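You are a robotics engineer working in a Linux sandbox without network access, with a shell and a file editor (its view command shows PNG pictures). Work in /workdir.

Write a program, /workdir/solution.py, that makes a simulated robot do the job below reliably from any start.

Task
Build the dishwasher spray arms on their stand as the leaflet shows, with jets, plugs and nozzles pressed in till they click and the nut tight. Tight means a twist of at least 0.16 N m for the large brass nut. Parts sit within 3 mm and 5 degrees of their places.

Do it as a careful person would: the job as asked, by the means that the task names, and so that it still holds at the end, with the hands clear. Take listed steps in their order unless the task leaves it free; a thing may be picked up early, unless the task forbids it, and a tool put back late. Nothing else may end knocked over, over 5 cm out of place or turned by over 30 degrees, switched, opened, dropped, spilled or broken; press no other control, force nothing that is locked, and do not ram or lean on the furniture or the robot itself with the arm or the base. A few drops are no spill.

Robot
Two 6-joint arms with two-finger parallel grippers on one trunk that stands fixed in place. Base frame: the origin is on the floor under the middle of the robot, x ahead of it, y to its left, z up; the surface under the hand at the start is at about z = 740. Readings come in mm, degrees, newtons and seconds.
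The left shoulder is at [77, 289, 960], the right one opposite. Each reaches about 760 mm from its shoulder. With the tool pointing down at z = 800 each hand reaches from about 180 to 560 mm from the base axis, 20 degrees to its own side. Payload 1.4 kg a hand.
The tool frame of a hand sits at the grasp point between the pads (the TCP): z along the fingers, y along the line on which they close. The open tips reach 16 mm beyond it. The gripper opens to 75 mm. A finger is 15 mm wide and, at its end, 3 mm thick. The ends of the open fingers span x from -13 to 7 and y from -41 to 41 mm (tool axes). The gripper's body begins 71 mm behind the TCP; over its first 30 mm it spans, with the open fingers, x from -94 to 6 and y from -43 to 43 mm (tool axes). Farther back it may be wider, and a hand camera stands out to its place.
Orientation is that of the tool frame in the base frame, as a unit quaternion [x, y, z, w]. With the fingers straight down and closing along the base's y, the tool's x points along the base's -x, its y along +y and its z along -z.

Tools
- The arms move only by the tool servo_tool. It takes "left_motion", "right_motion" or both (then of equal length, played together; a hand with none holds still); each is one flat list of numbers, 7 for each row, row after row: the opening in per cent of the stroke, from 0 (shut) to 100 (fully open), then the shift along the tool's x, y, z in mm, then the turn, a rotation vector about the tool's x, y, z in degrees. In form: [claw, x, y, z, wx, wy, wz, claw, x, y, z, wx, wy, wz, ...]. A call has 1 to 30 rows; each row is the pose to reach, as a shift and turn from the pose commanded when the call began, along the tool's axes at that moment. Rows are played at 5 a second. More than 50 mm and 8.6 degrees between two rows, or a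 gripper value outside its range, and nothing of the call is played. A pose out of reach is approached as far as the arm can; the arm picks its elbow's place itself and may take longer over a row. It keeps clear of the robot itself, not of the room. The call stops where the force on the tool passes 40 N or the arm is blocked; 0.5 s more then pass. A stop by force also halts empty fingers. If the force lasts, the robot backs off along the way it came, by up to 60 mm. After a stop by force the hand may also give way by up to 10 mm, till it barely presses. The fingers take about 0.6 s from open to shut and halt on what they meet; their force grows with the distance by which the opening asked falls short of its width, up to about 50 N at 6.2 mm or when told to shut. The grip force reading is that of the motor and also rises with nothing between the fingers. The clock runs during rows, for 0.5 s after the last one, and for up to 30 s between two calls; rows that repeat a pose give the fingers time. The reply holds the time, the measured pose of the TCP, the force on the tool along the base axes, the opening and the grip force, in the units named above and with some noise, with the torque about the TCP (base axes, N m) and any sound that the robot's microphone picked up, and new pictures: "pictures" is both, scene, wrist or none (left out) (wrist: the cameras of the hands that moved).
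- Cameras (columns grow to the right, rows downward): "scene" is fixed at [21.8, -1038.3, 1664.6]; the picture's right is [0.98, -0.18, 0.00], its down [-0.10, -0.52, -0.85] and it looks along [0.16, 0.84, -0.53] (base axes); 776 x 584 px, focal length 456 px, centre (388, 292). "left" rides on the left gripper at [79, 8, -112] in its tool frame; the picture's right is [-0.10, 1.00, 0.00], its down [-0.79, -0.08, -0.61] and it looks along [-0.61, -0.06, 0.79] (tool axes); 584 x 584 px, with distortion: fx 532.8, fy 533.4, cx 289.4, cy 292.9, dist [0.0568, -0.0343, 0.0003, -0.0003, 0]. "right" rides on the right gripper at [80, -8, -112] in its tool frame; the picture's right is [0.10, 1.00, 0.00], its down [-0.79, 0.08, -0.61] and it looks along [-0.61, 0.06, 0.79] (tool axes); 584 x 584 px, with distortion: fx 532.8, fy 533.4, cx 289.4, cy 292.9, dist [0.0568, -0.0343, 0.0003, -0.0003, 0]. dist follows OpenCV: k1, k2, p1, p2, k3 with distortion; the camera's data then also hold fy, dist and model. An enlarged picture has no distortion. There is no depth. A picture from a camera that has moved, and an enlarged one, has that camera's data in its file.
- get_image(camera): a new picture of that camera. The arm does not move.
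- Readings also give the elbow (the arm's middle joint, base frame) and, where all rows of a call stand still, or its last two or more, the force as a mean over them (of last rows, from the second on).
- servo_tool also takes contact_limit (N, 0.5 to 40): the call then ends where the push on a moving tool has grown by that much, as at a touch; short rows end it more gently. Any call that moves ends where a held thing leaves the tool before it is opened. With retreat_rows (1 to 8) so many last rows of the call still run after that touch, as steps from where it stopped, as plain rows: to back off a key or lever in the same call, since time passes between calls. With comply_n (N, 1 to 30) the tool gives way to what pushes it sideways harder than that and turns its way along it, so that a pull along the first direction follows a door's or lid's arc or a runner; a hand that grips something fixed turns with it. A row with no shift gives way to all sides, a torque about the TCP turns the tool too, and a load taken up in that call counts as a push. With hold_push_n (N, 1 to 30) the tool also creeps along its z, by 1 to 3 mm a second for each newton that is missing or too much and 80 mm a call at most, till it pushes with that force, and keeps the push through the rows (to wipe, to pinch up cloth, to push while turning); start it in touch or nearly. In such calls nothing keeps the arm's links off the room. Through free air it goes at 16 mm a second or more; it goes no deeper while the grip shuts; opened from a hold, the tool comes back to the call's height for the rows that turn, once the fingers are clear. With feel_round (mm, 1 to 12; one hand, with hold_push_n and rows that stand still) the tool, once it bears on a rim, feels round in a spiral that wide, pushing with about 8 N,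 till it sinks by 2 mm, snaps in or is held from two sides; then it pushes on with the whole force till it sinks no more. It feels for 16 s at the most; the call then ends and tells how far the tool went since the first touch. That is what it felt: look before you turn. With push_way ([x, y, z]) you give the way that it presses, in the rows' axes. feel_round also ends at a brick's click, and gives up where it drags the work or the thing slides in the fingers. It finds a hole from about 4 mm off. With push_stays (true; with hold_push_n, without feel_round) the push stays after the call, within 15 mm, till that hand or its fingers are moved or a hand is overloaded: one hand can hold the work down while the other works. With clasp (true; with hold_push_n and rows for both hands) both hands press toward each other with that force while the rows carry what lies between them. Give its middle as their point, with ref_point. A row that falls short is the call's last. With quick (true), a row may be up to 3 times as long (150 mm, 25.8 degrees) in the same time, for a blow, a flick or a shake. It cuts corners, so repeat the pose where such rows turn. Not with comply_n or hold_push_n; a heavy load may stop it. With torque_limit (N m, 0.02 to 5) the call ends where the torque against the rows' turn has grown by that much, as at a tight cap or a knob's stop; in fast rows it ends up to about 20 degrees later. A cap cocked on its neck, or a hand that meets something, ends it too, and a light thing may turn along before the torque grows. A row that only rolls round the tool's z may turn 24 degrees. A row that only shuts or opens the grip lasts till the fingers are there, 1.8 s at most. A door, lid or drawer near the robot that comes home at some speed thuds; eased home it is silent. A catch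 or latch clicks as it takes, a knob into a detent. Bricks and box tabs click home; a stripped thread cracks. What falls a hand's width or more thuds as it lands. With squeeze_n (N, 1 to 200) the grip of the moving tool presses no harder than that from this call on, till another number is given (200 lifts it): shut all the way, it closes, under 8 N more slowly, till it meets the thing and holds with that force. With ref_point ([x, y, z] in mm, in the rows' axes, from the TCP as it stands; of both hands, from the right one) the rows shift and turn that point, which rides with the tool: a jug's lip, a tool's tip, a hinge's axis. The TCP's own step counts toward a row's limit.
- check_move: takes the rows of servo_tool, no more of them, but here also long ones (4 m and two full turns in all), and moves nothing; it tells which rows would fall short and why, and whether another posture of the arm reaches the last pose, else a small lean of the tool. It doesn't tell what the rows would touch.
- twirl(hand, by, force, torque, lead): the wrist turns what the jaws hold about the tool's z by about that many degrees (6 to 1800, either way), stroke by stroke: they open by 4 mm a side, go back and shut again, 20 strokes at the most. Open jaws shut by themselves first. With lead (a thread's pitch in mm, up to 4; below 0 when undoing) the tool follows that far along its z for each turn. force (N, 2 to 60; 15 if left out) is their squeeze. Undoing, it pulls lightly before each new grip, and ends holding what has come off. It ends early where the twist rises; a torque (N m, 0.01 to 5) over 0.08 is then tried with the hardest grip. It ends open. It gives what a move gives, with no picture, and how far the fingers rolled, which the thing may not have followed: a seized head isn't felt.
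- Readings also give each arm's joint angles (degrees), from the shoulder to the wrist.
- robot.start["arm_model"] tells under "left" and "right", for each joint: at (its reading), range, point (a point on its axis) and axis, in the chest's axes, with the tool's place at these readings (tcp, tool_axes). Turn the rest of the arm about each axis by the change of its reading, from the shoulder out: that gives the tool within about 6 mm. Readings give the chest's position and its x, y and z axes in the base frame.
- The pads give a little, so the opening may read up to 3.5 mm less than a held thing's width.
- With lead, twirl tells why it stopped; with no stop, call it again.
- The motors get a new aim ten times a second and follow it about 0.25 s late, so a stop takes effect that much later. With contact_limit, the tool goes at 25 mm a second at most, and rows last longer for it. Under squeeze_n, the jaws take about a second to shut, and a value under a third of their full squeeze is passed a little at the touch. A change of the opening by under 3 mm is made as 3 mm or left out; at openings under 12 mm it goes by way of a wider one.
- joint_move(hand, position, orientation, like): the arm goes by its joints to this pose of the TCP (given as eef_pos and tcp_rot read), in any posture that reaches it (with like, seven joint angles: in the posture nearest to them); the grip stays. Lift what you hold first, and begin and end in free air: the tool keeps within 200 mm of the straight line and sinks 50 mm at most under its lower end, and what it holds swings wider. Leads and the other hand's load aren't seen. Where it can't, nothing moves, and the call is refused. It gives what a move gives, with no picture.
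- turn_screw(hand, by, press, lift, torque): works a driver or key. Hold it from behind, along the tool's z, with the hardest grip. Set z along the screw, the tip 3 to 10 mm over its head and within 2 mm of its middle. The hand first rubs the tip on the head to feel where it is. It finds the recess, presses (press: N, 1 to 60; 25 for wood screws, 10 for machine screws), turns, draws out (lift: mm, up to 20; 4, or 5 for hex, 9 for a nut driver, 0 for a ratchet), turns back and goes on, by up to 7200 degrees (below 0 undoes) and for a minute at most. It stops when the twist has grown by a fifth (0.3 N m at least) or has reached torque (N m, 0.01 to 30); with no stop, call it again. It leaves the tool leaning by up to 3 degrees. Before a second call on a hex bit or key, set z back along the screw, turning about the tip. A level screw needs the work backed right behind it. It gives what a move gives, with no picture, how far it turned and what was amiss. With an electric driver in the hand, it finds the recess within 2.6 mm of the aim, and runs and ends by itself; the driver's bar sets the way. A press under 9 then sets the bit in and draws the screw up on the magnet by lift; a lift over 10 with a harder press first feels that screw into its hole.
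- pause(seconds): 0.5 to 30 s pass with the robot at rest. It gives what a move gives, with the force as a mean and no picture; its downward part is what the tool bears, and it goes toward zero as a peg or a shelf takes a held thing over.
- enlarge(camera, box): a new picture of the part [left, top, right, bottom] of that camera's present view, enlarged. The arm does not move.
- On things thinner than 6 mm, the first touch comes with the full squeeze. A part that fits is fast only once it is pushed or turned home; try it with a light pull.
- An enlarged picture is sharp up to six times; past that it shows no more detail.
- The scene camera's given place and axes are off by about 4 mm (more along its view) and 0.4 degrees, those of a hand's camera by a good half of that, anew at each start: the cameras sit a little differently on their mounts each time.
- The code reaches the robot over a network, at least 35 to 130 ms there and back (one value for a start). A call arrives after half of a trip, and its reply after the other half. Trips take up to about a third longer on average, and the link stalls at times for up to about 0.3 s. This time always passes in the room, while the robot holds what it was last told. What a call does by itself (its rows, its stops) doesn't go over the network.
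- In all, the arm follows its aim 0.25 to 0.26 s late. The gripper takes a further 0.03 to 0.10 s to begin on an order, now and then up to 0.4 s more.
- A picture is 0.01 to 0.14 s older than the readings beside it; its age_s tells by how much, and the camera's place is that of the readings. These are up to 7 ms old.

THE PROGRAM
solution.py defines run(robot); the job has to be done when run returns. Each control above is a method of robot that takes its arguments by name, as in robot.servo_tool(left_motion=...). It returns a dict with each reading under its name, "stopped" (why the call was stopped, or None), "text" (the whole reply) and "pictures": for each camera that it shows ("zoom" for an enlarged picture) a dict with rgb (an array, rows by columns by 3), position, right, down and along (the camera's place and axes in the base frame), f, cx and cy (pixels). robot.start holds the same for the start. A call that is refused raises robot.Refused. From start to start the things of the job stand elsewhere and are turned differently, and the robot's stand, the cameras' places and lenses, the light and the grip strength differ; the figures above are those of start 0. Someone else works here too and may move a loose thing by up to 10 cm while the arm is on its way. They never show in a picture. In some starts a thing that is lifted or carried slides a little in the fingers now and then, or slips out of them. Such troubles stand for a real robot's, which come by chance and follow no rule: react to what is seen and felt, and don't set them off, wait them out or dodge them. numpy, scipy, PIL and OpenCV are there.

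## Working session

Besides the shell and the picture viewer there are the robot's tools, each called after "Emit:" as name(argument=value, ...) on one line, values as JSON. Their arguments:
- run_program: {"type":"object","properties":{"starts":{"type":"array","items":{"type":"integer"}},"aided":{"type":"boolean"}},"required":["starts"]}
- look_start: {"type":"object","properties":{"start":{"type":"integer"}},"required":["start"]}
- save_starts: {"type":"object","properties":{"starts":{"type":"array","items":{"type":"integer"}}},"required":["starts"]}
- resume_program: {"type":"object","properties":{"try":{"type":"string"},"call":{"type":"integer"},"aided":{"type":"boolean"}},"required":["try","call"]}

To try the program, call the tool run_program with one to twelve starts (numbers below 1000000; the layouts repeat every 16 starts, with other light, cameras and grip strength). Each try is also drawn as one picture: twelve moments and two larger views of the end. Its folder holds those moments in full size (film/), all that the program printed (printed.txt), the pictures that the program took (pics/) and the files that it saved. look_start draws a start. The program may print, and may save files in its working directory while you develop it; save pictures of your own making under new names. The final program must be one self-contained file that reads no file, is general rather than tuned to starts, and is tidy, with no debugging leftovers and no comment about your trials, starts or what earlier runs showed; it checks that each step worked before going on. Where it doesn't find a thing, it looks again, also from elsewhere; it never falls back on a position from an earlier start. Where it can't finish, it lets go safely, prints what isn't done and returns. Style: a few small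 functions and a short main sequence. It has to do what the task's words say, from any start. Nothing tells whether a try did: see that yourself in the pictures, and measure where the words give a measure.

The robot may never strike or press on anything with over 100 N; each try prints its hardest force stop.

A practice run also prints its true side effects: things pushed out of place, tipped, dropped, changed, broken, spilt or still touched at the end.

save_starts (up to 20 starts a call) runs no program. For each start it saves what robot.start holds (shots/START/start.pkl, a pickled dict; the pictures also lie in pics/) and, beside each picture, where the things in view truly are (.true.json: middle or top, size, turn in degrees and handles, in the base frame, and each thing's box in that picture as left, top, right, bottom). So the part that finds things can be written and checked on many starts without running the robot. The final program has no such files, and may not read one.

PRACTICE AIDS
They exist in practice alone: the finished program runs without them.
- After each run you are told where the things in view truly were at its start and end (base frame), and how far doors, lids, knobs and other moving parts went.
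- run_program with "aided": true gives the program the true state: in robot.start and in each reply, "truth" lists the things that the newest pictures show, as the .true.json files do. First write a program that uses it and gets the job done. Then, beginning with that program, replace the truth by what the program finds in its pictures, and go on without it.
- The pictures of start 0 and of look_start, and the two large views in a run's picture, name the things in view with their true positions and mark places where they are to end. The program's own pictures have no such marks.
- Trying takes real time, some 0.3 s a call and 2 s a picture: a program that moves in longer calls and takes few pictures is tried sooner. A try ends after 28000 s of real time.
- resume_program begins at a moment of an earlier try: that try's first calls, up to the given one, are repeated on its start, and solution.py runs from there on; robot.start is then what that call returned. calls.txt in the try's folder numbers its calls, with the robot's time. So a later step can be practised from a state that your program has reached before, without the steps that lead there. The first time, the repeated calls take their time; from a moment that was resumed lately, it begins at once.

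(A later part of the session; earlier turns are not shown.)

```bash
cd /workdir; cat src/b_view.py src/c_fit.py
```

```text
# ---------------------------------------------------------------- pictures

FINGER = np.array([(x, y, z) for x, z, thick in ((7, 14, 3.5), (-4.5, 15, 3.5), (7, -15, 9), (-35, -15, 9))
                   for y in (0, thick)])
FINGER_ROOT = np.array([(x, y, z) for x, z, thick in ((7, -15, 9), (-35, -15, 9), (7, -60, 27), (-80, -60, 27))
                        for y in (0, thick)])
PALM = np.array([(x, y, z) for x in (8, -94) for y in (-90, 90) for z in (-62, -75)])


class View:
    """A picture of a hand's camera, without distortion, and the pose that it was taken from."""

    def __init__(self, hand, picture):
        self.hand, self.opening = hand, hand.opening
        self.rgb = np.ascontiguousarray(picture["rgb"])
        self.focal = np.array([picture["f"], picture.get("fy", picture["f"])])
        self.centre = np.array([picture["cx"], picture["cy"]]) - 0.5
        if "dist" in picture:
            K = np.vstack([np.column_stack([np.diag(self.focal), self.centre]), UP])
            maps = cv2.initUndistortRectifyMap(K, np.array(picture["dist"], float), None, K, self.rgb.shape[1::-1], 5)
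            self.rgb = cv2.remap(self.rgb, *maps, cv2.INTER_LINEAR, borderMode=cv2.BORDER_REPLICATE)
        self.smooth = cv2.GaussianBlur(np.float32(self.rgb), (0, 0), 0.8)
        read = joints_for(hand.origin, camera_pose(picture) @ inverse(hand.given_mount))
        hand.read = hand.read if read is None else read
        self.read = hand.read + hand.bend(hand.read, hand.slack)
        self.locate()
        self.unmask()

    def unmask(self, parts=(FINGER, FINGER_ROOT, PALM)):
        """Marks all of the picture as free but for these parts of the hand."""
        self.free = np.ones(self.rgb.shape[:2], np.uint8)
        for part, side in itertools.product(parts, (-1, 1)):
            self.fill(self.free, carry(self.tool, (part + (0, self.opening / 2, 0)) * (1, side, 1)), 0)

    def locate(self):
        self.tool = self.hand.pose(self.read + self.hand.offsets)
        self.camera = self.tool @ self.hand.mount
        self.eye = self.camera[:3, 3]

    def pixels(self, points):
        local = (points - self.eye) @ self.camera[:3, :3]
        return local[..., :2] / np.maximum(local[..., 2:], 1) * self.focal + self.centre

    def rays(self, pixels):
        xy = (np.asarray(pixels, float) - self.centre) / self.focal
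        return unit(np.concatenate([xy, np.ones_like(xy[..., :1])], -1) @ self.camera[:3, :3].T)

    def on_plane(self, pixels, height, normal=UP):
        rays = self.rays(pixels)
        return self.eye + rays * ((height - self.eye @ normal) / (rays @ normal))[..., None]

    def scale(self, point):
        """Pixels to the millimetre at this point."""
        return self.focal[0] / max((point - self.eye) @ self.camera[:3, 2], 1)

    def fill(self, image, points, value):
        hull = cv2.convexHull((np.clip(self.pixels(points), -9000, 9000) * 8).astype(np.int32))
        cv2.fillConvexPoly(image, hull, value, shift=3)

    def shows(self, points):
        return sample(self.free, self.pixels(points), cv2.INTER_NEAREST) > 0


def sample(image, pixels, mode=cv2.INTER_LINEAR):
    """The image's values at an array of pixel positions; zero outside the image."""
    shape = pixels.shape[:-1]
    grid = np.float32(pixels).reshape(-1, shape[-1] if shape else 1, 2)
    return cv2.remap(image, grid, None, mode).reshape(shape + image.shape[2:])


# ---------------------------------------------------------------- calibration

def fingertips(views):
    """Where the two open fingertips show, from pictures with different backgrounds."""
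    grey = np.median([view.rgb.mean(2) for view in views], axis=0).astype(np.float32)
    view, steps, tips = views[0], np.arange(-30, 30, 0.25), []
    corners = np.array([TIP + (0, side * (view.opening / 2 + 0.9), 0) for side in (-1, 1)])
    for guess in view.pixels(carry(view.tool, corners)):
        window = sample(grey, guess + np.dstack(np.meshgrid(steps, steps)))
        dark = window < (np.median(window[:60]) + np.percentile(window[-30:], 10)) / 2
        labels = cv2.connectedComponents(dark.astype(np.uint8))[1]
        rows, columns = np.nonzero(labels == np.bincount(labels[-1], dark[-1]).argmax())
        tips.append(guess + (steps[columns[rows < rows.min() + 12]].mean(), steps[rows.min()]))
    return corners, (np.array(tips) - view.centre) / view.focal


def shared_features(views):
    """For pairs of pictures, the pixels at which they show the same spots of one flat thing."""
    sift, pairs = cv2.SIFT_create(1200), []
    found = [sift.detectAndCompute(view.rgb, cv2.erode(view.free, np.ones((15, 15)))) for view in views]
    for i, j in itertools.combinations(range(len(views)), 2):
        if min(len(found[i][0]), len(found[j][0])) < 30:
            continue
        matches = [a for a, b in cv2.BFMatcher().knnMatch(found[i][1], found[j][1], 2) if a.distance < 0.75 * b.distance]
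        if len(matches) >= 25:
            a = np.array([found[i][0][m.queryIdx].pt for m in matches]) - 0.25
            b = np.array([found[j][0][m.trainIdx].pt for m in matches]) - 0.25
            good = np.nonzero(cv2.findHomography(a, b, cv2.RANSAC, 1.2)[1].ravel())[0]
            if len(good) >= 25:
                good = good[::len(good) // 25]
                pairs.append((views[i], a[good], views[j], b[good]))
    return pairs


def calibrate(hands, views):
    """Fits the joints' offsets and the cameras' mounts to pictures of the leaflet.

    Gives the leaflet's plane (distance, normal) and the spots that were seen on it.
    """
    tips = [fingertips([view for view in views if view.hand is hand]) for hand in hands]
    pairs = shared_features(views)
    if any(sum(hand in (a.hand, b.hand) for a, _, b, _ in pairs) < 4 for hand in hands):
        raise Trouble("the leaflet was not seen well enough")
    spread = np.r_[np.array([0.3, 0.3, 0.45, 2.8, 1.3, 2.3]) * DEG, 1.3, 1.8, 2.8, np.array([0.17, 0.12, 0.1]) * DEG, 1, 2, 1]
    middles = [joints_for(hand.origin, pose((430, 220 * hand.side, 800)) @ leaning(0, 0)) for hand in hands]

    def plane(x):
        normal = (turn(2, x[1] * 0.1) @ turn(1, 0.5 + x[0] * 0.1))[:3, 0]
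        return normal @ (760, 100, 850) + x[2] * 50, normal

    def errors(x):
        out = [x[3:]]
        for hand, values, q, (corners, seen) in zip(hands, x[3:].reshape(-1, 15) * spread, middles, tips):
            hand.offsets, hand.mount = values[:6], hand.given_mount @ twist(values[6:12])
            drift = hand.pose(q + hand.offsets + hand.bend(q, 0)) - hand.pose(q)
            hand.base = hand.origin - drift[:3, 3] + (1, 0, 1) + values[12:]
            local = carry(inverse(hand.mount), corners)
            out.append((local[:, :2] / local[:, 2:] - seen).ravel() * 800)
        for view in views:
            view.locate()
        weight = np.sqrt(2.5 / len(pairs))
        return np.concatenate(out + [weight * (b.pixels(a.on_plane(at_a, *plane(x))) - at_b).ravel()
                                     for a, at_a, b, at_b in pairs])

    x = solve_squares(errors, np.zeros(3 + 15 * len(hands)), 10)
    pairs = [(a, at_a, b, at_b) for a, at_a, b, at_b in pairs
             if np.median(norm(b.pixels(a.on_plane(at_a, *plane(x))) - at_b)) < 12]
    x = solve_squares(errors, x, 2)
    return plane(x), np.vstack([a.on_plane(at_a, *plane(x)) for a, at_a, _, _ in pairs])
# ---------------------------------------------------------------- things in pictures

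def circle(radius, height, x=0.0, count=36):
    angles = np.arange(count) * 2 * np.pi / count
    return np.column_stack([x + radius * np.cos(angles), radius * np.sin(angles), np.full(count, float(height))])


def turned(*profile):
    return np.vstack([circle(radius, height) for radius, height in profile])


def block(x, y, low, high, middle=0.0):
    return np.array(list(itertools.product((-x, x), (middle - y, middle + y), (low, high))), float)


class Shape:
    """A thing's looks: convex bodies, of which the first `coloured` have its colour, and rims.

    A rim is a loop of points, whether it faces up or down, and "hole" if it is darker inside.
    """

    def __init__(self, name, colour, bodies, rims=(), coloured=9, width=None, holes=()):
        self.name, self.colour, self.bodies, self.rims, self.holes = name, colour, bodies, list(rims), holes
        self.coloured = coloured if colour else 0
        self.cloud = np.vstack(bodies)
        self.radius = norm(self.cloud[:, :2]).max()
        self.bottom, self.top = self.cloud[:, 2].min(), self.cloud[:, 2].max()
        self.width = width or 2 * self.radius


COLOURS = {"blue": (218, 26, 0.2), "red": (4, 12, 0.3), "warm": (42, 26, 0.42), "green": (128, 36, 0.2), "teal": (185, 28, 0.12)}


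def tint(rgb, colour):
    """How well pixels match a colour (hue, its tolerance, least saturation), from 0 to 1."""
    hue, tolerance, least = COLOURS[colour]
    hsv = cv2.cvtColor(np.float32(rgb) + 2, cv2.COLOR_RGB2HSV)
    off = abs((hsv[..., 0] - hue + 180) % 360 - 180)
    saturation = hsv[..., 1] * hsv[..., 2] / (hsv[..., 2] + 8)
    return np.clip(0.5 + np.minimum((saturation / least - 1) * 2, (1 - off / tolerance) * 2), 0, 1)


def edge_points(view, shape, T):
    """Points (in the thing's frame) of the edges that should show, their outward normals, and their kinds."""
    hulls = [body[cv2.convexHull(np.float32(view.pixels(carry(T, body))), returnPoints=False).ravel()]
             for body in shape.bodies]
    eye, scale = carry(inverse(T), view.eye), view.scale(T[:3, 3])
    loops = [(hull, 0, "outline" if i < shape.coloured else "any") for i, hull in enumerate(hulls)]
    loops += [rim for rim in shape.rims if rim[1] * unit(eye - rim[0].mean(0))[2] > 0.12]
    points, normals, kinds = [], [], []
    for loop, facing, kind in loops:
        loop = np.vstack([loop, loop[:1]])
        corners = view.pixels(carry(T, loop))
        sides = np.diff(corners, axis=0)
        way = np.r_[0, np.cumsum(norm(sides))]
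        stops = np.linspace(0, way[-1], int(np.clip(way[-1] / max(scale, 3), 10, 900)), endpoint=False) + 1e-3
        spots = np.column_stack([np.interp(stops, way, c) for c in loop.T])
        pixels = view.pixels(carry(T, spots))
        outward = unit(sides[np.searchsorted(way, stops) - 1] @ [[0, -1], [1, 0]])
        outward *= np.sign(np.sum(outward * (pixels - pixels.mean(0))))
        shown = np.nonzero(sample(view.free, pixels, cv2.INTER_NEAREST))[0]
        spots, pixels, outward = (values[shown[::len(shown) // 120 + 1]] for values in (spots, pixels, outward))
        seen = np.ones(len(spots), bool)
        for hull, body in zip(hulls, shape.bodies):
            above = (body[:, 2].min() + body[:, 2].max()) / 2 - loop[:, 2].mean()
            if len(spots) and (facing * above > 0 if facing else above > -11):
                polygon = np.float32(view.pixels(carry(T, hull)))
                seen &= [cv2.pointPolygonTest(polygon, tuple(p), False) < 0 for p in pixels + outward * (1 + 0.2 * scale)]
        points.append(spots[seen])
        normals.append(outward[seen])
        kinds += [kind] * seen.sum()
    return np.vstack(points), np.vstack(normals), np.array(kinds)


def find_edges(view, pixels, normals, kinds, colour, reach, least):
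    """How far off along its normal each edge really is, and how clear it is (nan where it is hidden)."""
    step = max(reach / 12, 0.5)
    offsets = np.arange(-15, 16) * step
    grid = pixels[:, None] + normals[:, None] * offsets[:, None]
    along = normals[:, None, ::-1] * (1, -1) * max(step, 1)
    strip = np.mean([sample(view.smooth, grid + along * k) for k in (-2, -1, 0, 1, 2)], axis=0)
    free = sample(view.free, grid, cv2.INTER_NEAREST) > 0
    slope = (strip[:, 4:] + strip[:, 3:-1] - strip[:, 1:-3] - strip[:, :-4]) / 2
    strength = norm(slope)
    gate = np.where((kinds == "hole")[:, None], slope.sum(2) > 0, 1.0)
    if colour:
        match = np.pad(tint(strip, colour), ((0, 0), (2, 2)), "edge")
        gate = np.where((kinds == "outline")[:, None], np.clip(match[:, :-8] - match[:, 8:], least, 1), gate)
    peak = (strength[:, 1:-1] >= strength[:, :-2]) & (strength[:, 1:-1] > strength[:, 2:])
    clear = (gate * strength / (strength + 25))[:, 1:-1] * peak * (free[:, :-6] & free[:, 6:])
    index = np.argmax(clear * np.exp(-0.7 * (offsets[3:-3] / reach) ** 2), axis=1)
    rows = np.arange(len(index))
    a, b, c = (strength[rows, index + k] for k in range(3))
    shift = offsets[3:-3][index] + step * np.clip(0.5 * (c - a) / np.maximum(2 * b - a - c, 1e-6), -0.5, 0.5)
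    return shift, np.where(free[:, 12] & free[:, 18], clear[rows, index], np.nan)


def fit(views, shape, T, prior, reaches=(3, 2, 1, 0.6, 0.4)):
    """Moves a pose till the thing's edges lie on those of the pictures.

    `prior` gives further errors for a pose. Returns the pose and the share of the edges that were found.
    """
    score = 0
    for reach in reaches:
        found = []
        for view in views:
            points, normals, kinds = edge_points(view, shape, T)
            if len(points) < 8:
                return T, 0.0
            pixels, scale = view.pixels(carry(T, points)), view.scale(T[:3, 3])
            shift, clear = find_edges(view, pixels, normals, kinds, shape.colour, max(reach * scale, 2),
                                      0.6 if reach < 1 else 0.25 if reach < 2 else 0)
            use = clear > 0.15
            noise = np.hypot(0.2 * reach * scale, 0.5)
            found.append((view, points[use], normals[use] / noise, (pixels + normals * shift[:, None])[use],
                          clear[use], np.isfinite(clear).sum()))

        def misses(T):
            return np.concatenate([np.sum((view.pixels(carry(T, points)) - pixels) * normals, 1)
                                   for view, points, normals, pixels, _, _ in found])

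        clear = np.concatenate([f[4] for f in found])
        if len(clear) < 8:
            return T, 0.0
        for robust in (0.2, 1, 1):
            weights = np.sqrt(clear / (1 + robust * misses(T) ** 2))
            errors = np.array([np.r_[misses(S) * weights, prior(S)] for S in [T] + [T @ nudge for nudge in NUDGES]])
            J = (errors[1:] - errors[0]).T / 1e-3
            T = T @ twist(-np.linalg.solve(J.T @ J + np.diag([0.01] * 3 + [1] * 3), J.T @ errors[0]))
        score = np.sum(np.minimum(clear * 2.5, 1) * np.exp(-0.25 * misses(T) ** 2)) / max(sum(f[5] for f in found), 25)
    return T, score


def near(T0, shift, tilt, axes=np.eye(3)):
    """A prior that keeps a pose near T0, with these spreads (mm, degrees) along the given axes."""
    def errors(T):
        R = T[:3, :3] @ T0[:3, :3].T
        spin = np.array([R[2, 1] - R[1, 2], R[0, 2] - R[2, 0], R[1, 0] - R[0, 1]]) / 2
        return np.r_[(T[:3, 3] - T0[:3, 3]) @ axes / shift, spin @ axes / DEG / tilt]
    return errors


def silhouette(view, shape, T):
    image = np.zeros(view.free.shape, np.uint8)
    for body in shape.bodies[:shape.coloured]:
        view.fill(image, carry(T, body), 1)
    return image


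def recognise(view, shape, point):
    """The pose of a coloured part that lies about here, whichever way up, and how well it fits."""
    window = np.zeros(view.free.shape, np.uint8)
    cv2.circle(window, tuple(int(c) for c in view.pixels(point)), int(view.scale(point) * (shape.radius + 14)), 1, -1)
    mask = (tint(view.smooth, shape.colour) > 0.5) & (view.free * window > 0)
    if mask.sum() < 20:
        return pose(point), 0
    middle = view.on_plane(np.argwhere(mask).mean(0)[::-1], point[2])

    def overlap(T):
        inside = silhouette(view, shape, T) * view.free > 0
        return np.sum(inside & mask) / np.sum(inside | mask)

    guesses = [pose(middle) @ turn(2, yaw * DEG) @ turn(1, tilt * DEG) @ pose(-UP * (shape.top + shape.bottom) / 4)
               for tilt, yaws in ((0, [0]), (180, [0]), (90, range(0, 360, 30)), (60, range(0, 360, 30))) for yaw in yaws]
    fits = [fit([view], shape, T, near(T, (5, 5, 4), (15, 15, 15))) for T in sorted(guesses, key=overlap)[-7:]]
    return max(((T, score * overlap(T) ** 0.5) for T, score in fits), key=lambda found: found[1])


NUDGES = [twist(v) for v in np.eye(6) * 1e-3]


def push_fit(name, colour, head, stem, length, mark):
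    bodies = [turned((head, -6), (head, 4), (head - 1.5, 6)),
              turned((stem, -6), (stem, -4.7 - length), (stem - 1, -6 - length))]
    rims = [(circle(head - 1.48, 6), 1, "any"), (circle(head, -6), -1, "any"), (circle(stem - 1, -6 - length), -1, "any")]
    return Shape(name, colour, bodies, rims + [(circle(mark, 6.2), 1, "any")] * (mark > 0))


def sleeve(name, colour, radius, half):
    body = turned((radius - 0.4, -half), (radius, 0.4 - half), (radius, half - 0.4), (radius - 0.4, half))
    return Shape(name, colour, [body], [(circle(r, way * half), way, "any") for r in (8.55, radius - 0.3) for way in (-1, 1)])


def spray_arm(name, colour, length, width, half, hub, holes):
    """Holes are (place along the bar, radius, the part that belongs there)."""
    holes = [(way * x, radius, part) for x, radius, part in holes for way in (-1, 1)]
    face = half - 4
    rims = [(circle(radius, face, x), 1, "hole") for x, radius, _ in holes]
    rims += [(circle(hub, half), 1, "any"), (circle(9, half), 1, "hole"),
             (block(length / 2, width / 2, face, face)[[0, 2, 6, 4]], 1, "any")]
    bodies = [block(length / 2, width / 2, -half, face), turned((hub, -half), (hub, half))]
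    return Shape(name, colour, bodies, rims, 1, 2 * hub, [(np.array([x, 0, face]), part) for x, _, part in holes])


def filled(arm, hole, part):
    """The looks of a spray arm with one more part in it."""
    rims = [(loop + hole + UP * 6, 1, kind) for loop, facing, kind in part.rims if facing > 0]
    return Shape(arm.name, arm.colour, arm.bodies + [part.bodies[0] + hole + UP * 6], arm.rims + rims, 1, arm.width,
                 [entry for entry in arm.holes if entry[0][0] != hole[0]])


def board(name, bars):
    """Bars are (place across the board, length, the holes' radius, the holes' places)."""
    rims = [(circle(radius, 20, x) + (0, y, 0), 1, "hole") for y, _, radius, places in bars for x in places]
    bodies = [block(100, 95, 0, 8)] + [block(length / 2, 12, 8, 20, y) for y, length, _, _ in bars]
    return Shape(name, None, bodies, rims + [(body[[1, 3, 7, 5]], 1, "any") for body in bodies])


JET = push_fit("blue jet", "blue", 7.93, 3.97, 9, 2.96)
PLUG = push_fit("red plug", "red", 10.91, 5.95, 9, 0)
NOZZLE = push_fit("yellow nozzle", "warm", 6.94, 2.98, 8, 1.48)
SPACER = sleeve("orange spacer", "warm", 13.97, 15)
RING = sleeve("white ring", None, 17.97, 5)
NUT = Shape("brass nut", "warm", [turned((15.6, -3.45), (15.6, 7.5)), turned((11.45, -7.5), (11.45, -3.45))],
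            [(circle(5.32, 7.5), 1, "hole"), (circle(15.5, 7.5), 1, "any")], width=32)
STAND = Shape("stand", "teal", [turned((77.7, 0), (77.7, 12), (75.7, 14)), turned((20, 20), (20, 40)),
                                turned((6.7, 40), (6.7, 127), (4.7, 130)), turned((3.8, 130), (3.8, 144), (3, 145))],
              [(circle(20, 40), 1, "any"), (circle(26, 14.5), 1, "any")], 1)
WASH_ARM = spray_arm("steel wash arm", None, 300, 34, 11, 20, [(42, 4.4, JET), (74, 4.4, JET), (106, 4.4, JET), (136, 6.3, PLUG)])
RINSE_ARM = spray_arm("green rinse arm", "green", 270, 22, 8, 16, [(60, 3.5, NOZZLE), (120, 3.5, NOZZLE)])
JET_BOARD = board("jet board", [(-55, 80, 6.5, (-25, 25)), (5, 122, 4.7, (-45, 0, 45)), (65, 122, 4.7, (-45, 0, 45))])
NOZZLE_BOARD = board("nozzle board", [(65, 166, 3.8, (-67.5, -22.5, 22.5, 67.5))])
```

```bash
cd /workdir; cat src/d_world.py src/e_find.py src/f_bench.py src/z_dev.py src/x1.py dl.py t.py
```

```text
# ---------------------------------------------------------------- keeping clear of things

class Thing:
    def __init__(self, shape, T):
        self.shape, self.T, self.loose = shape, T, True

    @property
    def place(self):
        return self.T[:3, 3]

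    def solids(self):
        """Boxes and cylinders as (inverse pose, half sizes, radius of the upright edges)."""
        for body in self.shape.bodies:
            low, high = body.min(0), body.max(0)
            rounding = 0 if len(body) == 8 else (high - low)[0] / 2
            yield inverse(self.T @ pose((low + high) / 2)), (high - low) / 2 - (rounding, rounding, 0), rounding

    def balls(self):
        """Balls (x, y, z, radius) that stand for the thing while it is carried."""
        radius = (self.shape.top - self.shape.bottom) / 2
        if self.shape.holes:
            return np.array([(x, 0, 0, radius + 4) for x in np.arange(-1, 1.01, 0.125) * self.shape.radius])
        return np.array([(0, 0, self.shape.bottom + radius, max(radius, self.shape.radius))])


FINGER_BALLS = np.array([(x, thick / 2, z, thick / 2) for z, thick, count in (
    (14.5, 3, 3), (9, 4, 4), (3, 5, 4), (-5, 7, 5), (-15, 10, 5), (-28, 16, 5), (-43, 22, 4), (-58, 28, 4))
    for x in np.linspace(z - 20.5 + thick * 0.7, 7 - thick / 2, count)])
BODY_BALLS = np.array([(x, y, -83, 16) for x in (-82, -57, -32, -7) for y in (-31, -10, 10, 31)]
                      + [(x, y, -122, 32) for x in (-70, -20) for y in (-22, 22)] + [(-44, 0, -166, 45), (35, 0, -125, 24)])


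def hand_balls(hand, gap, load=None):
    balls = [(FINGER_BALLS + (0, gap / 2, 0, 0)) * (1, side, 1, 1) for side in (-1, 1)]
    balls += [BODY_BALLS, [(84, 8 * hand.side, -118, 26)]]
    if load:
        own = load.balls()
        balls.append(np.column_stack([carry(load.T, own[:, :3]), own[:, 3]]))
    return np.vstack(balls)


class Room:
    """The distances between a hand and some things, the table among them."""

    def __init__(self, things, hand, gap=None, load=None):
        self.hand, self.balls = hand, hand_balls(hand, hand.gap if gap is None else gap, load)
        solids = [solid for thing in things for solid in thing.solids()]
        self.poses, self.halves, self.roundings = (np.array(column) for column in zip(*solids))
        self.spans = norm(self.halves) + self.roundings

    def gaps(self, q):
        frames = links(self.hand.base, q)
        elbow, wrist = frames[2][:3, 3], frames[3][:3, 3]
        points = np.vstack([carry(frames[6], self.balls[:, :3]), wrist, 0.7 * wrist + 0.3 * elbow, 0.4 * wrist + 0.6 * elbow])
        middle = carry(frames[6], (0, 0, -60))
        near = norm(self.poses[:, :3, :3] @ middle + self.poses[:, :3, 3]) < self.spans + 260
        poses = self.poses[near]
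        local = abs(poses[:, :3, :3] @ points.T + poses[:, :3, 3:]) - self.halves[near, :, None]
        side = np.hypot(*np.maximum(local[:, :2], 0).transpose(1, 0, 2)) - self.roundings[near, None]
        distance = np.hypot(np.maximum(side, 0), np.maximum(local[:, 2], 0)) + np.minimum(np.maximum(side, local[:, 2]), 0)
        return (distance - np.r_[self.balls[:, 3], 45, 45, 45]).min(1)

    def clearance(self, *path):
        return min(self.gaps(q).min() for q in path)

    def route(self, start, goal, margin=14):
        """A path between two postures that goes up as far as it must."""
        hand, ends = self.hand, [(q, self.clearance(q)) for q in (start, goal)]

        def clear(a, b):
            tools = [hand.pose(q) for q in (a, b)]
            count = int(max(norm(tools[0][:3, 3] - tools[1][:3, 3]) / 18, abs(a - b).max() / (5 * DEG))) + 1
            return all(self.clearance(q) > min(margin, *(free - 1.5 + abs(q - end).max() * 100 for end, free in ends))
                       for q in np.linspace(a, b, count + 1)[1:])

        def raised(q):
            T, back = hand.pose(q), -heading(q[0])
            lifts = [hand.solve(pose(UP * up + back * out) @ T)
                     for up, out in ((30, 0), (60, 0), (50, 40), (100, 30), (100, 90), (150, 90), (60, 140), (190, 170))]
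            lifts += [q - np.eye(6)[1] * angle * DEG for angle in (10, 25)]
            return [q] + [lift for lift in lifts if lift is not None and clear(q, lift)]

        if clear(start, goal):
            return hand.sweep(goal, start)
        pairs = itertools.product(raised(start), raised(goal))
        for a, b in sorted(pairs, key=lambda pair: abs(np.diff([start, *pair, goal], axis=0)).max(1).sum()):
            if clear(a, b):
                return hand.sweep(a, start, 25)[:-2] + hand.sweep(b, a)[:-2] + hand.sweep(goal, b, 25)
        raise Trouble(f"the {hand.name} arm finds no clear way")


def slab(name, T, x, y, low, high):
    return Thing(Shape(name, None, [block(x, y, low, high)]), T)


# ---------------------------------------------------------------- finding things

def cheapest(way):
    return way[0]


def patches(mask):
    """The middle (pixels), the area and the longer side of each connected patch of a mask."""
    _, _, stats, middles = cv2.connectedComponentsWithStats(np.uint8(mask))
    return middles[1:], stats[1:, 4], stats[1:, 2:4].max(1, initial=0)


def colour_mask(view, colour):
    return (tint(view.smooth, colour) > 0.5) & (view.free > 0)


def marks(view, colour):
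    """Pixels of this colour; with no colour, the middles of small dark holes."""
    if colour:
        return np.argwhere(colour_mask(view, colour)[::2, ::2])[:, ::-1] * 2
    grey = view.smooth.mean(2)
    middles, areas, sides = patches((grey < 0.62 * cv2.morphologyEx(grey, cv2.MORPH_CLOSE, np.ones((27, 27)))) * view.free)
    return middles[(areas > 12) & (sides < 26) & (areas > 0.3 * sides ** 2)]


def matches(clouds, pattern, yaws):
    """Level poses at which a pattern of points best covers some clouds of points on the table."""
    corner, score = np.array([-80, -900]), 0
    for cloud in clouds:
        counts = np.histogram2d(*((cloud[:, :2] - corner) / 2.5).T, (450, 720), ((-0.5, 449.5), (-0.5, 719.5)))[0]
        score += cv2.dilate(np.float32(counts > 0), np.ones((3, 3)))
    score, found = cv2.GaussianBlur(np.sqrt(score), (0, 0), 1), []
    for yaw in yaws:
        total = sum(score[i:i + 290, j:j + 560] for i, j in np.rint(carry(turn(2, yaw), pattern)[:, :2] / 2.5 + 80).astype(int))
        cell = np.unravel_index(total.argmax(), total.shape)
        found.append((-total.max(), pose(flat(corner + 2.5 * np.add(cell, 80))) @ turn(2, yaw)))
    found.sort(key=cheapest)
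    best = []
    for total, T in found:
        if total < 0.75 * found[0][0] and all(norm((T - S)[:3, 3]) > 15 or T[:3, 0] @ S[:3, 0] < 0.9 for S in best):
            best.append(T)
    return best[:4]


def find_fixture(views, shape, height, unclaimed):
    """The pose of a large thing whose origin lies at this height, and how well it fits."""
    if shape.colour:
        pattern = circle(62, 14, count=24) if shape is STAND else np.array([(x, 0, 4) for x in np.r_[-130:-19:10, 20:131:10]])
    else:
        pattern = np.array([loop.mean(0) for loop, _, kind in shape.rims if kind == "hole" and norm(loop[0] - loop.mean(0)) < 8])
    clouds = [view.on_plane(marks(view, shape.colour), height + pattern[0, 2]) for view in views]
    yaws = [0] if shape is STAND else np.arange(0, 180 if shape.holes else 360, 1.5) * DEG
    fits = []
    for T in matches([cloud[unclaimed(cloud)] for cloud in clouds], pattern, yaws):
        T = pose(UP * height) @ T
        best = sorted(views, key=lambda view: -view.shows(carry(T, pattern)).sum() * view.scale(T[:3, 3]))[:3]
        best = [view for view in best if view.shows(carry(T, pattern)).mean() > 0.3]
        for roll in (0, 28, -28) if shape is RINSE_ARM else (0,):
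            start, tilt = T @ turn(0, roll * DEG), (12, 1, 3) if shape is RINSE_ARM else (0.1, 0.1, 3)
            prior = near(start, (8, 8, 1.5 if shape.holes else 0.1), tilt, T[:3, :3])
            fits.append(fit(best, shape, start, prior, (10, 6, 3, 1.5) if shape.colour else (4, 2.5, 1.5)) if best else (T, 0))
    return max(fits, key=lambda found: found[1], default=(None, 0))


# ---------------------------------------------------------------- looking about

class Bench:
    """The two hands and what is known of the things on the table."""

    def __init__(self, robot):
        self.hands = [Hand(robot, name) for name in ("left", "right")]
        self.things = [slab("table", pose((600, 0, TABLE)), 900, 900, -40, 0)]

    def room(self, hand, *skip, gap=None):
        return Room([thing for thing in self.things if thing is not hand.load and thing not in skip], hand, gap, hand.load)

    def park(self, hand):
        q = np.array([45 * hand.side, -14, 32, 62, 0, 0]) * DEG
        if abs(q - hand.q).max() > 5 * DEG:
            hand.follow(self.room(hand).route(hand.q, q))

    def travel(self, hand, q, *skip):
        """Moves one hand to a posture, with the other one out of its way."""
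        if q is None:
            raise Trouble("out of reach")
        self.park(self.hands[hand.side > 0])
        hand.follow(self.room(hand, *skip).route(hand.q, q))

    def calibrate(self, target):
        views = []
        for hand in self.hands:
            self.park(self.hands[hand.side > 0])
            for q in leaflet_postures(hand, target):
                hand.follow(hand.sweep(q))
                views.append(hand.picture())
        (_, normal), spots = calibrate(self.hands, views)
        self.leaflet = slab("leaflet", frame(np.median(spots, 0), normal, UP), 190, 260, -3, 20)
        self.things.append(self.leaflet)

    def sight(self, hand, point, distance, aside=0.0):
        """Brings a hand's camera to look down on a point, turned by about `aside` from straight ahead."""
        spot, ways = carry(hand.mount @ turn(0, 0.2), UP * distance), []
        for azimuth, lean in itertools.product(np.arange(-90, 91, 22.5) * DEG, np.arange(-35, 46, 10) * DEG):
            q = hand.solve(placed(leaning(bearing(point - hand.base) + azimuth, lean), spot, point), 4 * DEG)
            if q is not None:
                ways.append((hand.strain(q) + lean + 0.4 * abs(azimuth - aside), q))
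        room = self.room(hand)
        self.travel(hand, next((q for _, q in sorted(ways, key=cheapest) if room.clearance(q) > 15), None))

    def sweep(self, aside):
        """Pictures of the whole table."""
        views = []
        for hand in sorted(self.hands, key=lambda hand: abs(hand.pose()[1, 3])):
            for x, y in ((560, 70), (340, 70), (340, 270), (340, 460), (560, 460), (560, 270)):
                self.sight(hand, np.array([x, y * hand.side, TABLE]), 370, aside * hand.side)
                views.append(keep(hand.picture(), 'sweep'))
        return views


def leaflet_postures(hand, target):
    """Postures, high over the table, that show the leaflet with every joint at many angles."""
    postures = []
    for x, y, z, roll in ((300, 60, 1120, 0), (330, 260, 1100, 75), (420, 160, 1030, -40), (330, -20, 1020, -80),
                          (430, 10, 1120, 45), (360, 330, 1000, 0), (260, 160, 1060, 100), (400, 230, 1150, -90)):
        eye = np.array([x, y * hand.side, z])
        level = frame(eye, target - eye, np.cross(UP, target - eye))
        rolled = (hand.solve(level @ turn(2, roll * hand.side * share * DEG) @ turn(0, -0.17) @ inverse(hand.mount), 2 * DEG)
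                  for share in (1, 0.8, 0.6, 0.3))
        postures += [q for q in rolled if q is not None and hand.pose(q)[2, 3] > 915][:1]
    return sorted(postures, key=lambda q: q[5])
# ---------------------------------------------------------------- development only
import os, re, time, signal, pickle
np.set_printoptions(precision=2, suppress=True, linewidth=220)
LOG = []
_T0 = time.time()
_state = {}
def note(*a):
    with open('notes.txt', 'a') as f:
        print('[%d %.0fs]' % (len(LOG), time.time() - _T0), *[np.round(x, 2) if isinstance(x, (float, np.floating)) else x for x in a], file=f)
def startno():
    m = re.search(r'start(\d+)', os.getcwd()); return int(m.group(1)) if m else -1
class Rec:
    def __init__(s, robot, limit):
        s.r = robot; s.start = robot.start; s.Refused = robot.Refused
        def boom(*a): raise KeyboardInterrupt('watchdog')
        signal.signal(signal.SIGALRM, boom); signal.alarm(limit)
    def __getattr__(s, n):
        def f(**k):
            o = getattr(s.r, n)(**k)
            LOG.append((n, k, {a: b for a, b in o.items() if a != 'pictures'}))
            if o.get('stopped'): note('STOP', o['stopped'])
            for line in o['text'].split('\n'):
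                if n == 'servo_tool' and not re.match(r'time_s|left_|right_|chest|head pan|left joints|right joints', line): note('TEXT', line)
            return o
        return f
    def save(s):
        pickle.dump(LOG, open('log.pkl', 'wb'))
def keep(view, tag=''):
    os.makedirs('views', exist_ok=True)
    k = _state['n'] = _state.get('n', 0) + 1
    cv2.imwrite('views/%03d.png' % k, view.rgb[..., ::-1])
    pickle.dump(dict({a: b for a, b in view.__dict__.items() if a in ('opening', 'focal', 'centre', 'read', 'tool', 'camera', 'eye')}, tag=tag, name=view.hand.name, call=len(LOG)), open('views/%03d.pkl' % k, 'wb'))
    return view
def loadview(f):
    v = View.__new__(View); v.__dict__.update(pickle.load(open(f[:-4] + '.pkl', 'rb'))); v.rgb = cv2.imread(f[:-4] + '.png')[..., ::-1].copy()
    v.smooth = cv2.GaussianBlur(np.float32(v.rgb), (0, 0), 0.8)
    v.free = np.ones(v.rgb.shape[:2], np.uint8)
    for part, side in itertools.product((FINGER, FINGER_ROOT, PALM), (-1, 1)):
        v.fill(v.free, carry(v.tool, (part + (0, v.opening / 2, 0)) * (1, side, 1)), 0)
    return v

def draw(v, shape, T, im=None, col=(255, 0, 255)):
    im = v.rgb.copy() if im is None else im
    p, n, k = edge_points(v, shape, T)
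    for x in v.pixels(carry(T, p)):
        if abs(x).max() < 5000: cv2.circle(im, tuple(int(c * 8) for c in x), 10, col, -1, cv2.LINE_AA, 3)
    return im

def show(v, *pairs, text=''):
    im = v.rgb.copy()
    for sh, T in pairs: draw(v, sh, T, im)
    keep(v, [(sh.name, T) for sh, T in pairs])
    cv2.putText(im, '%d c%d %s' % (_state['n'], len(LOG) + _state.get('base', 0), text), (5, 22), 0, 0.7, (255, 0, 0), 2)
    cv2.imwrite('views/%03d.jpg' % _state['n'], im[..., ::-1])
def truth(key=''):
    for n, k, o in LOG[::-1]:
        if n in ('get_image', 'enlarge'):
            return [t for t in o.get('truth', []) if re.search(key, t['name']) and 'board' not in t['name'] and t['centre'][2] > 700]
def tr(key):
    note('TRUTH', *['%s %s y%d t%d;' % (t['name'].split()[-2][:4] + t['name'].split()[-1], [int(x) for x in t['centre']], t['yaw'], t['tilt']) for t in truth(key)])
class _P(pickle.Pickler):
    def persistent_id(s, o):
        if isinstance(o, Rec): return 'robot'
        if isinstance(o, Shape):
            for k, v in globals().items():
                if v is o: return k
        if isinstance(o, type) and globals().get(o.__name__) is o and o.__name__ != 'Rec': return o.__name__
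def checkpoint(job, name):
    call = len(LOG) + _state.get('base', 0)
    with open('cp_%s.pkl' % name, 'wb') as f: _P(f).dump((job, call))
    note('CHECKPOINT', name, 'call', call)
def restore(robot, f):
    class U(pickle.Unpickler):
        def persistent_load(s, k): return robot if k == 'robot' else globals()[k]
    job, _state['base'] = U(open(f, 'rb')).load()
    return job
def run(robot):
    rb = Rec(robot, 1500)
    try:
        b = Bench(rb); b.calibrate(np.array([760, 110, 860.]))
        b.things.append(slab('unknown', pose((600, 0, TABLE)), 900, 900, 0, 155))
        V = b.sweep(1.3); note([(v.eye.round(), v.tool[2, 3].round()) for v in V]); b.things.pop(); checkpoint(b, 'swept')
        V = b.things.append(slab('unknown', pose((600, 0, TABLE)), 900, 900, 0, 155)) or b.sweep(-1.3)
    except Exception as e:
        import traceback; note(traceback.format_exc()[-600:])
    finally:
        seen = {(t['name'], tuple(t['centre'])): t for t in rb.start['truth'] + [t for n, k, o in LOG for t in o.get('truth', [])] if t['centre'][2] > 700}
        pickle.dump(list(seen.values()), open('things.pkl', 'wb'))
import sys,glob
for _f in [x[13:-3] for x in sorted(glob.glob('/workdir/src/?_*.py'))]:
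    try: exec(open('/workdir/src/%s.py'%_f).read())
    except FileNotFoundError: pass
class FakeRobot: pass
def fakehands(n=0):
    r=FakeRobot(); r.start=pickle.load(open('/workdir/shots/%d/start.pkl'%(n%16),'rb'))
    return {k:Hand(r,k) for k in('left','right')}
def loadrun(d):
    H=fakehands(int(d.split('start')[1].strip('/')))
    V=[loadview(f) for f in sorted(glob.glob(d+'/views/*.png'))]
    for v in V: v.hand=H[v.name]
    try:
        for h,(o,m) in zip(H.values(),pickle.load(open(d+'/cal.pkl','rb'))): h.offsets,h.mount=o,m
    except FileNotFoundError: pass
    return H,V
def tile(ims,c,s,out='v/m.png'):
    ims=[cv2.resize(i,(s,s),interpolation=cv2.INTER_AREA) for i in ims]
    while len(ims)%c: ims.append(ims[0]*0)
    cv2.imwrite(out,np.vstack([np.hstack(ims[i:i+c]) for i in range(0,len(ims),c)])[...,::-1])
def gn(f,v,it=8,sc=2):
    for i in range(it):
        r=f(v); J=np.array([(f(v+1e-4*e)-r)/1e-4 for e in np.eye(len(v))]).T
        w=1/np.sqrt(1+(r/(sc if i>2 else 30))**2)
        v=v-np.linalg.lstsq(J*w[:,None],r*w,rcond=None)[0]
    return v
def grav(h,q):
    C=links(h.base,q); pts=[(C[2][:3,3]*.5+C[1][:3,3]*.5,1.2,2),(C[2][:3,3]*.5+C[3][:3,3]*.5,1.0,3),(C[4][:3,3],.45,4),((C[6]@[-44,0,-130,1])[:3],.4,5),((C[6]@[-30,0,-90,1])[:3],.7,6)]
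    return np.array([sum(np.cross((p-C[j][:3,3])/1000,[0,0,-9.81*m])@C[j][:3,JOINT_AXES[j]] for p,m,n in pts if j<n) for j in range(6)])
SH={'jet':JET,'plug':PLUG,'nozzle':NOZZLE,'spacer':SPACER,'ring':RING,'nut':NUT}
def shapeof(t):
    if 'board' in t['name']: return None
    for k in SH:
        if t['name'].endswith(k): return SH[k]
def loadcal(d):
    H,V=loadrun(d); hs,reads,pl,spots=pickle.load(open(d+'/cal2.pkl','rb'))
    for h,(o,m,b) in zip(H.values(),hs): h.offsets,h.mount,h.base=o,m,b
    for v,r in zip(V,reads): v.read=r; v.locate()
    return H,V,pickle.load(open(d+'/things.pkl','rb'))
def tagof(v): return v.tag if isinstance(v.tag,str) else v.tag['name']
def grid(im,xs,ys,step=10):
    im=im.copy()
    for i,x in enumerate(xs):
        if abs(x%step)<1e-6: cv2.line(im,(i,0),(i,8),(255,0,0),1); cv2.putText(im,'%d'%x,(i-8,20),0,.35,(255,0,0),1)
    for i,y in enumerate(ys):
        if abs(y%step)<1e-6: cv2.line(im,(0,i),(8,i),(255,0,0),1); cv2.putText(im,'%d'%y,(10,i+4),0,.35,(255,0,0),1)
    return im
def near0(T0,ps,rs):
    return lambda T: np.r_[(T[:3,3]-T0[:3,3])/ps, rotvec(T@inverse(T0))/(np.array(rs)*DEG)]
def views(run,*ns):
    d=sorted(glob.glob('/workdir/runs/%s*'%run))[0]
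    return [loadview(d+'/views/%03d.png'%n) for n in ns]
def rectify(v,T,ext,res=30):
    "image on the plane through the thing's axis that faces the camera"
    z=T[:3,2]; s=unit(np.cross(z,T[:3,3]-v.eye)); xs=(np.arange(-ext*res,ext*res)/res).round(4)
    return grid(sample(v.rgb,v.pixels(T[:3,3]+xs[None,:,None]*s+xs[:,None,None]*z),cv2.INTER_CUBIC),xs,xs,2)
def calib(data, make, p0, rounds=4, tilt=3):
    "joint fit of shape parameters and poses; data = [(view, T)]"
    p=np.array(p0,float); Ts=[T for v,T in data]
    for r in range(rounds):
        sh=make(p); H=np.eye(len(p))*2.0; g=np.zeros(len(p)); sc=[]
        for i,(v,_) in enumerate(data):
            T,s=fit([v],sh,Ts[i],near(Ts[i],(3,3,3),(tilt,)*3),(2,1,.6,.4,.3) if r==0 else (.5,.3)); Ts[i]=T; sc.append(s)
            P,N,K=edge_points(v,sh,T); px=v.pixels(carry(T,P)); scale=v.scale(T[:3,3])
            shift,clear=find_edges(v,px,N,K,sh.colour,max(.3*scale,2),1); use=clear>.15
            P,N,px,shift,w=P[use],N[use],px[use],shift[use],np.sqrt(clear[use]/(1+(shift[use]/.8)**2))
            def allp(s): return np.vstack(s.bodies+[x[0] for x in s.rims])
            A=allp(sh); idx=np.argmin(((P[:,None]-A[None])**2).sum(2),1)
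            Jp=np.array([np.sum((v.pixels(carry(T,P+(allp(make(p+e*1e-2))-A)[idx]))-px)*N,1)/1e-2 for e in np.eye(len(p))]).T*w[:,None]
            Jt=np.array([np.sum((v.pixels(carry(T@twist(e*1e-4),P))-px)*N,1)/1e-4 for e in np.eye(6)]).T*w[:,None]
            Q=np.linalg.inv(Jt.T@Jt+np.diag([1e-4]*3+[(1/(tilt*DEG))**2]*3)); B=Jp.T@Jt
            H+=Jp.T@Jp-B@Q@B.T; g+=Jp.T@(shift*w)-B@Q@Jt.T@(shift*w)
        p=p+np.linalg.solve(H,g)
    print(p.round(3),'+-',np.sqrt(np.diag(np.linalg.inv(H))).round(3),np.round(sc,2)); return p,Ts
def loadsweep(s):
    d='/workdir/runs/034_start%d'%s
    r=FakeRobot(); b=restore(r,d+'/cp_swept.pkl'); V=[loadview(f) for f in sorted(glob.glob(d+'/views/*.png'))]
    for v in V: v.hand=b.hands[v.name=='right']
    return b,V,pickle.load(open(d+'/things.pkl','rb'))
SW=[17,18,19,20,21,22,23,24,26,27,28]
from dl import *
NAMES={STAND:'stand',WASH_ARM:'wash arm',RINSE_ARM:'rinse arm',JET_BOARD:'jet board',NOZZLE_BOARD:'nozzle board'}
res={}; ims=[]
for s in SW[:int(sys.argv[1])]:
    b,V,tr_=loadsweep(s); t0=time.time()
    for W in (V[:12],):
        out=[]; found=[]
        def unclaimed(P):
            ok=carry(inverse(b.leaflet.T),P)[:,2]<-10
            for sh,T in found: ok&=(abs(carry(inverse(T),P))>abs(sh.cloud).max(0))[:,:2].any(1)
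            return ok
        for sh,z in ((STAND,740),(WASH_ARM,765),(RINSE_ARM,762),(JET_BOARD,740),(NOZZLE_BOARD,740)):
            T,sc=find_fixture(W,sh,z,unclaimed); t=[t for t in tr_ if NAMES[sh] in t['name']]
            if T is None: out.append('NONE'); continue
            res[s,sh.name]=T; found.append((sh,T))
            out.append('%s %d r%d %.2f|'%((T[:2,3]-(t[0]['centre'][:2] if t else 0)).round().astype(int),(bearing(T[:3,0])/DEG-(t[0]['yaw'] if t else 0)+90)%180-90 if sh is not STAND else 0,between(T[:3,2],UP)/DEG,sc))
        print(s,*out,'%.0fs'%((time.time()-t0)),flush=True)
        if s==17:
            for v in W:
                im=v.rgb.copy(); im[colour_mask(v,'teal')]=(0,255,255)
                for p in marks(v,None): cv2.circle(im,tuple(p.astype(int)),4,(255,0,0),-1)
                for sh,T in found: draw(v,sh,T,im)
                ims.append(im)
            tile([ims[i] for i in (0,1,2,5,6,11)],3,520)
pickle.dump(res,open('fix.pkl','wb'))
```

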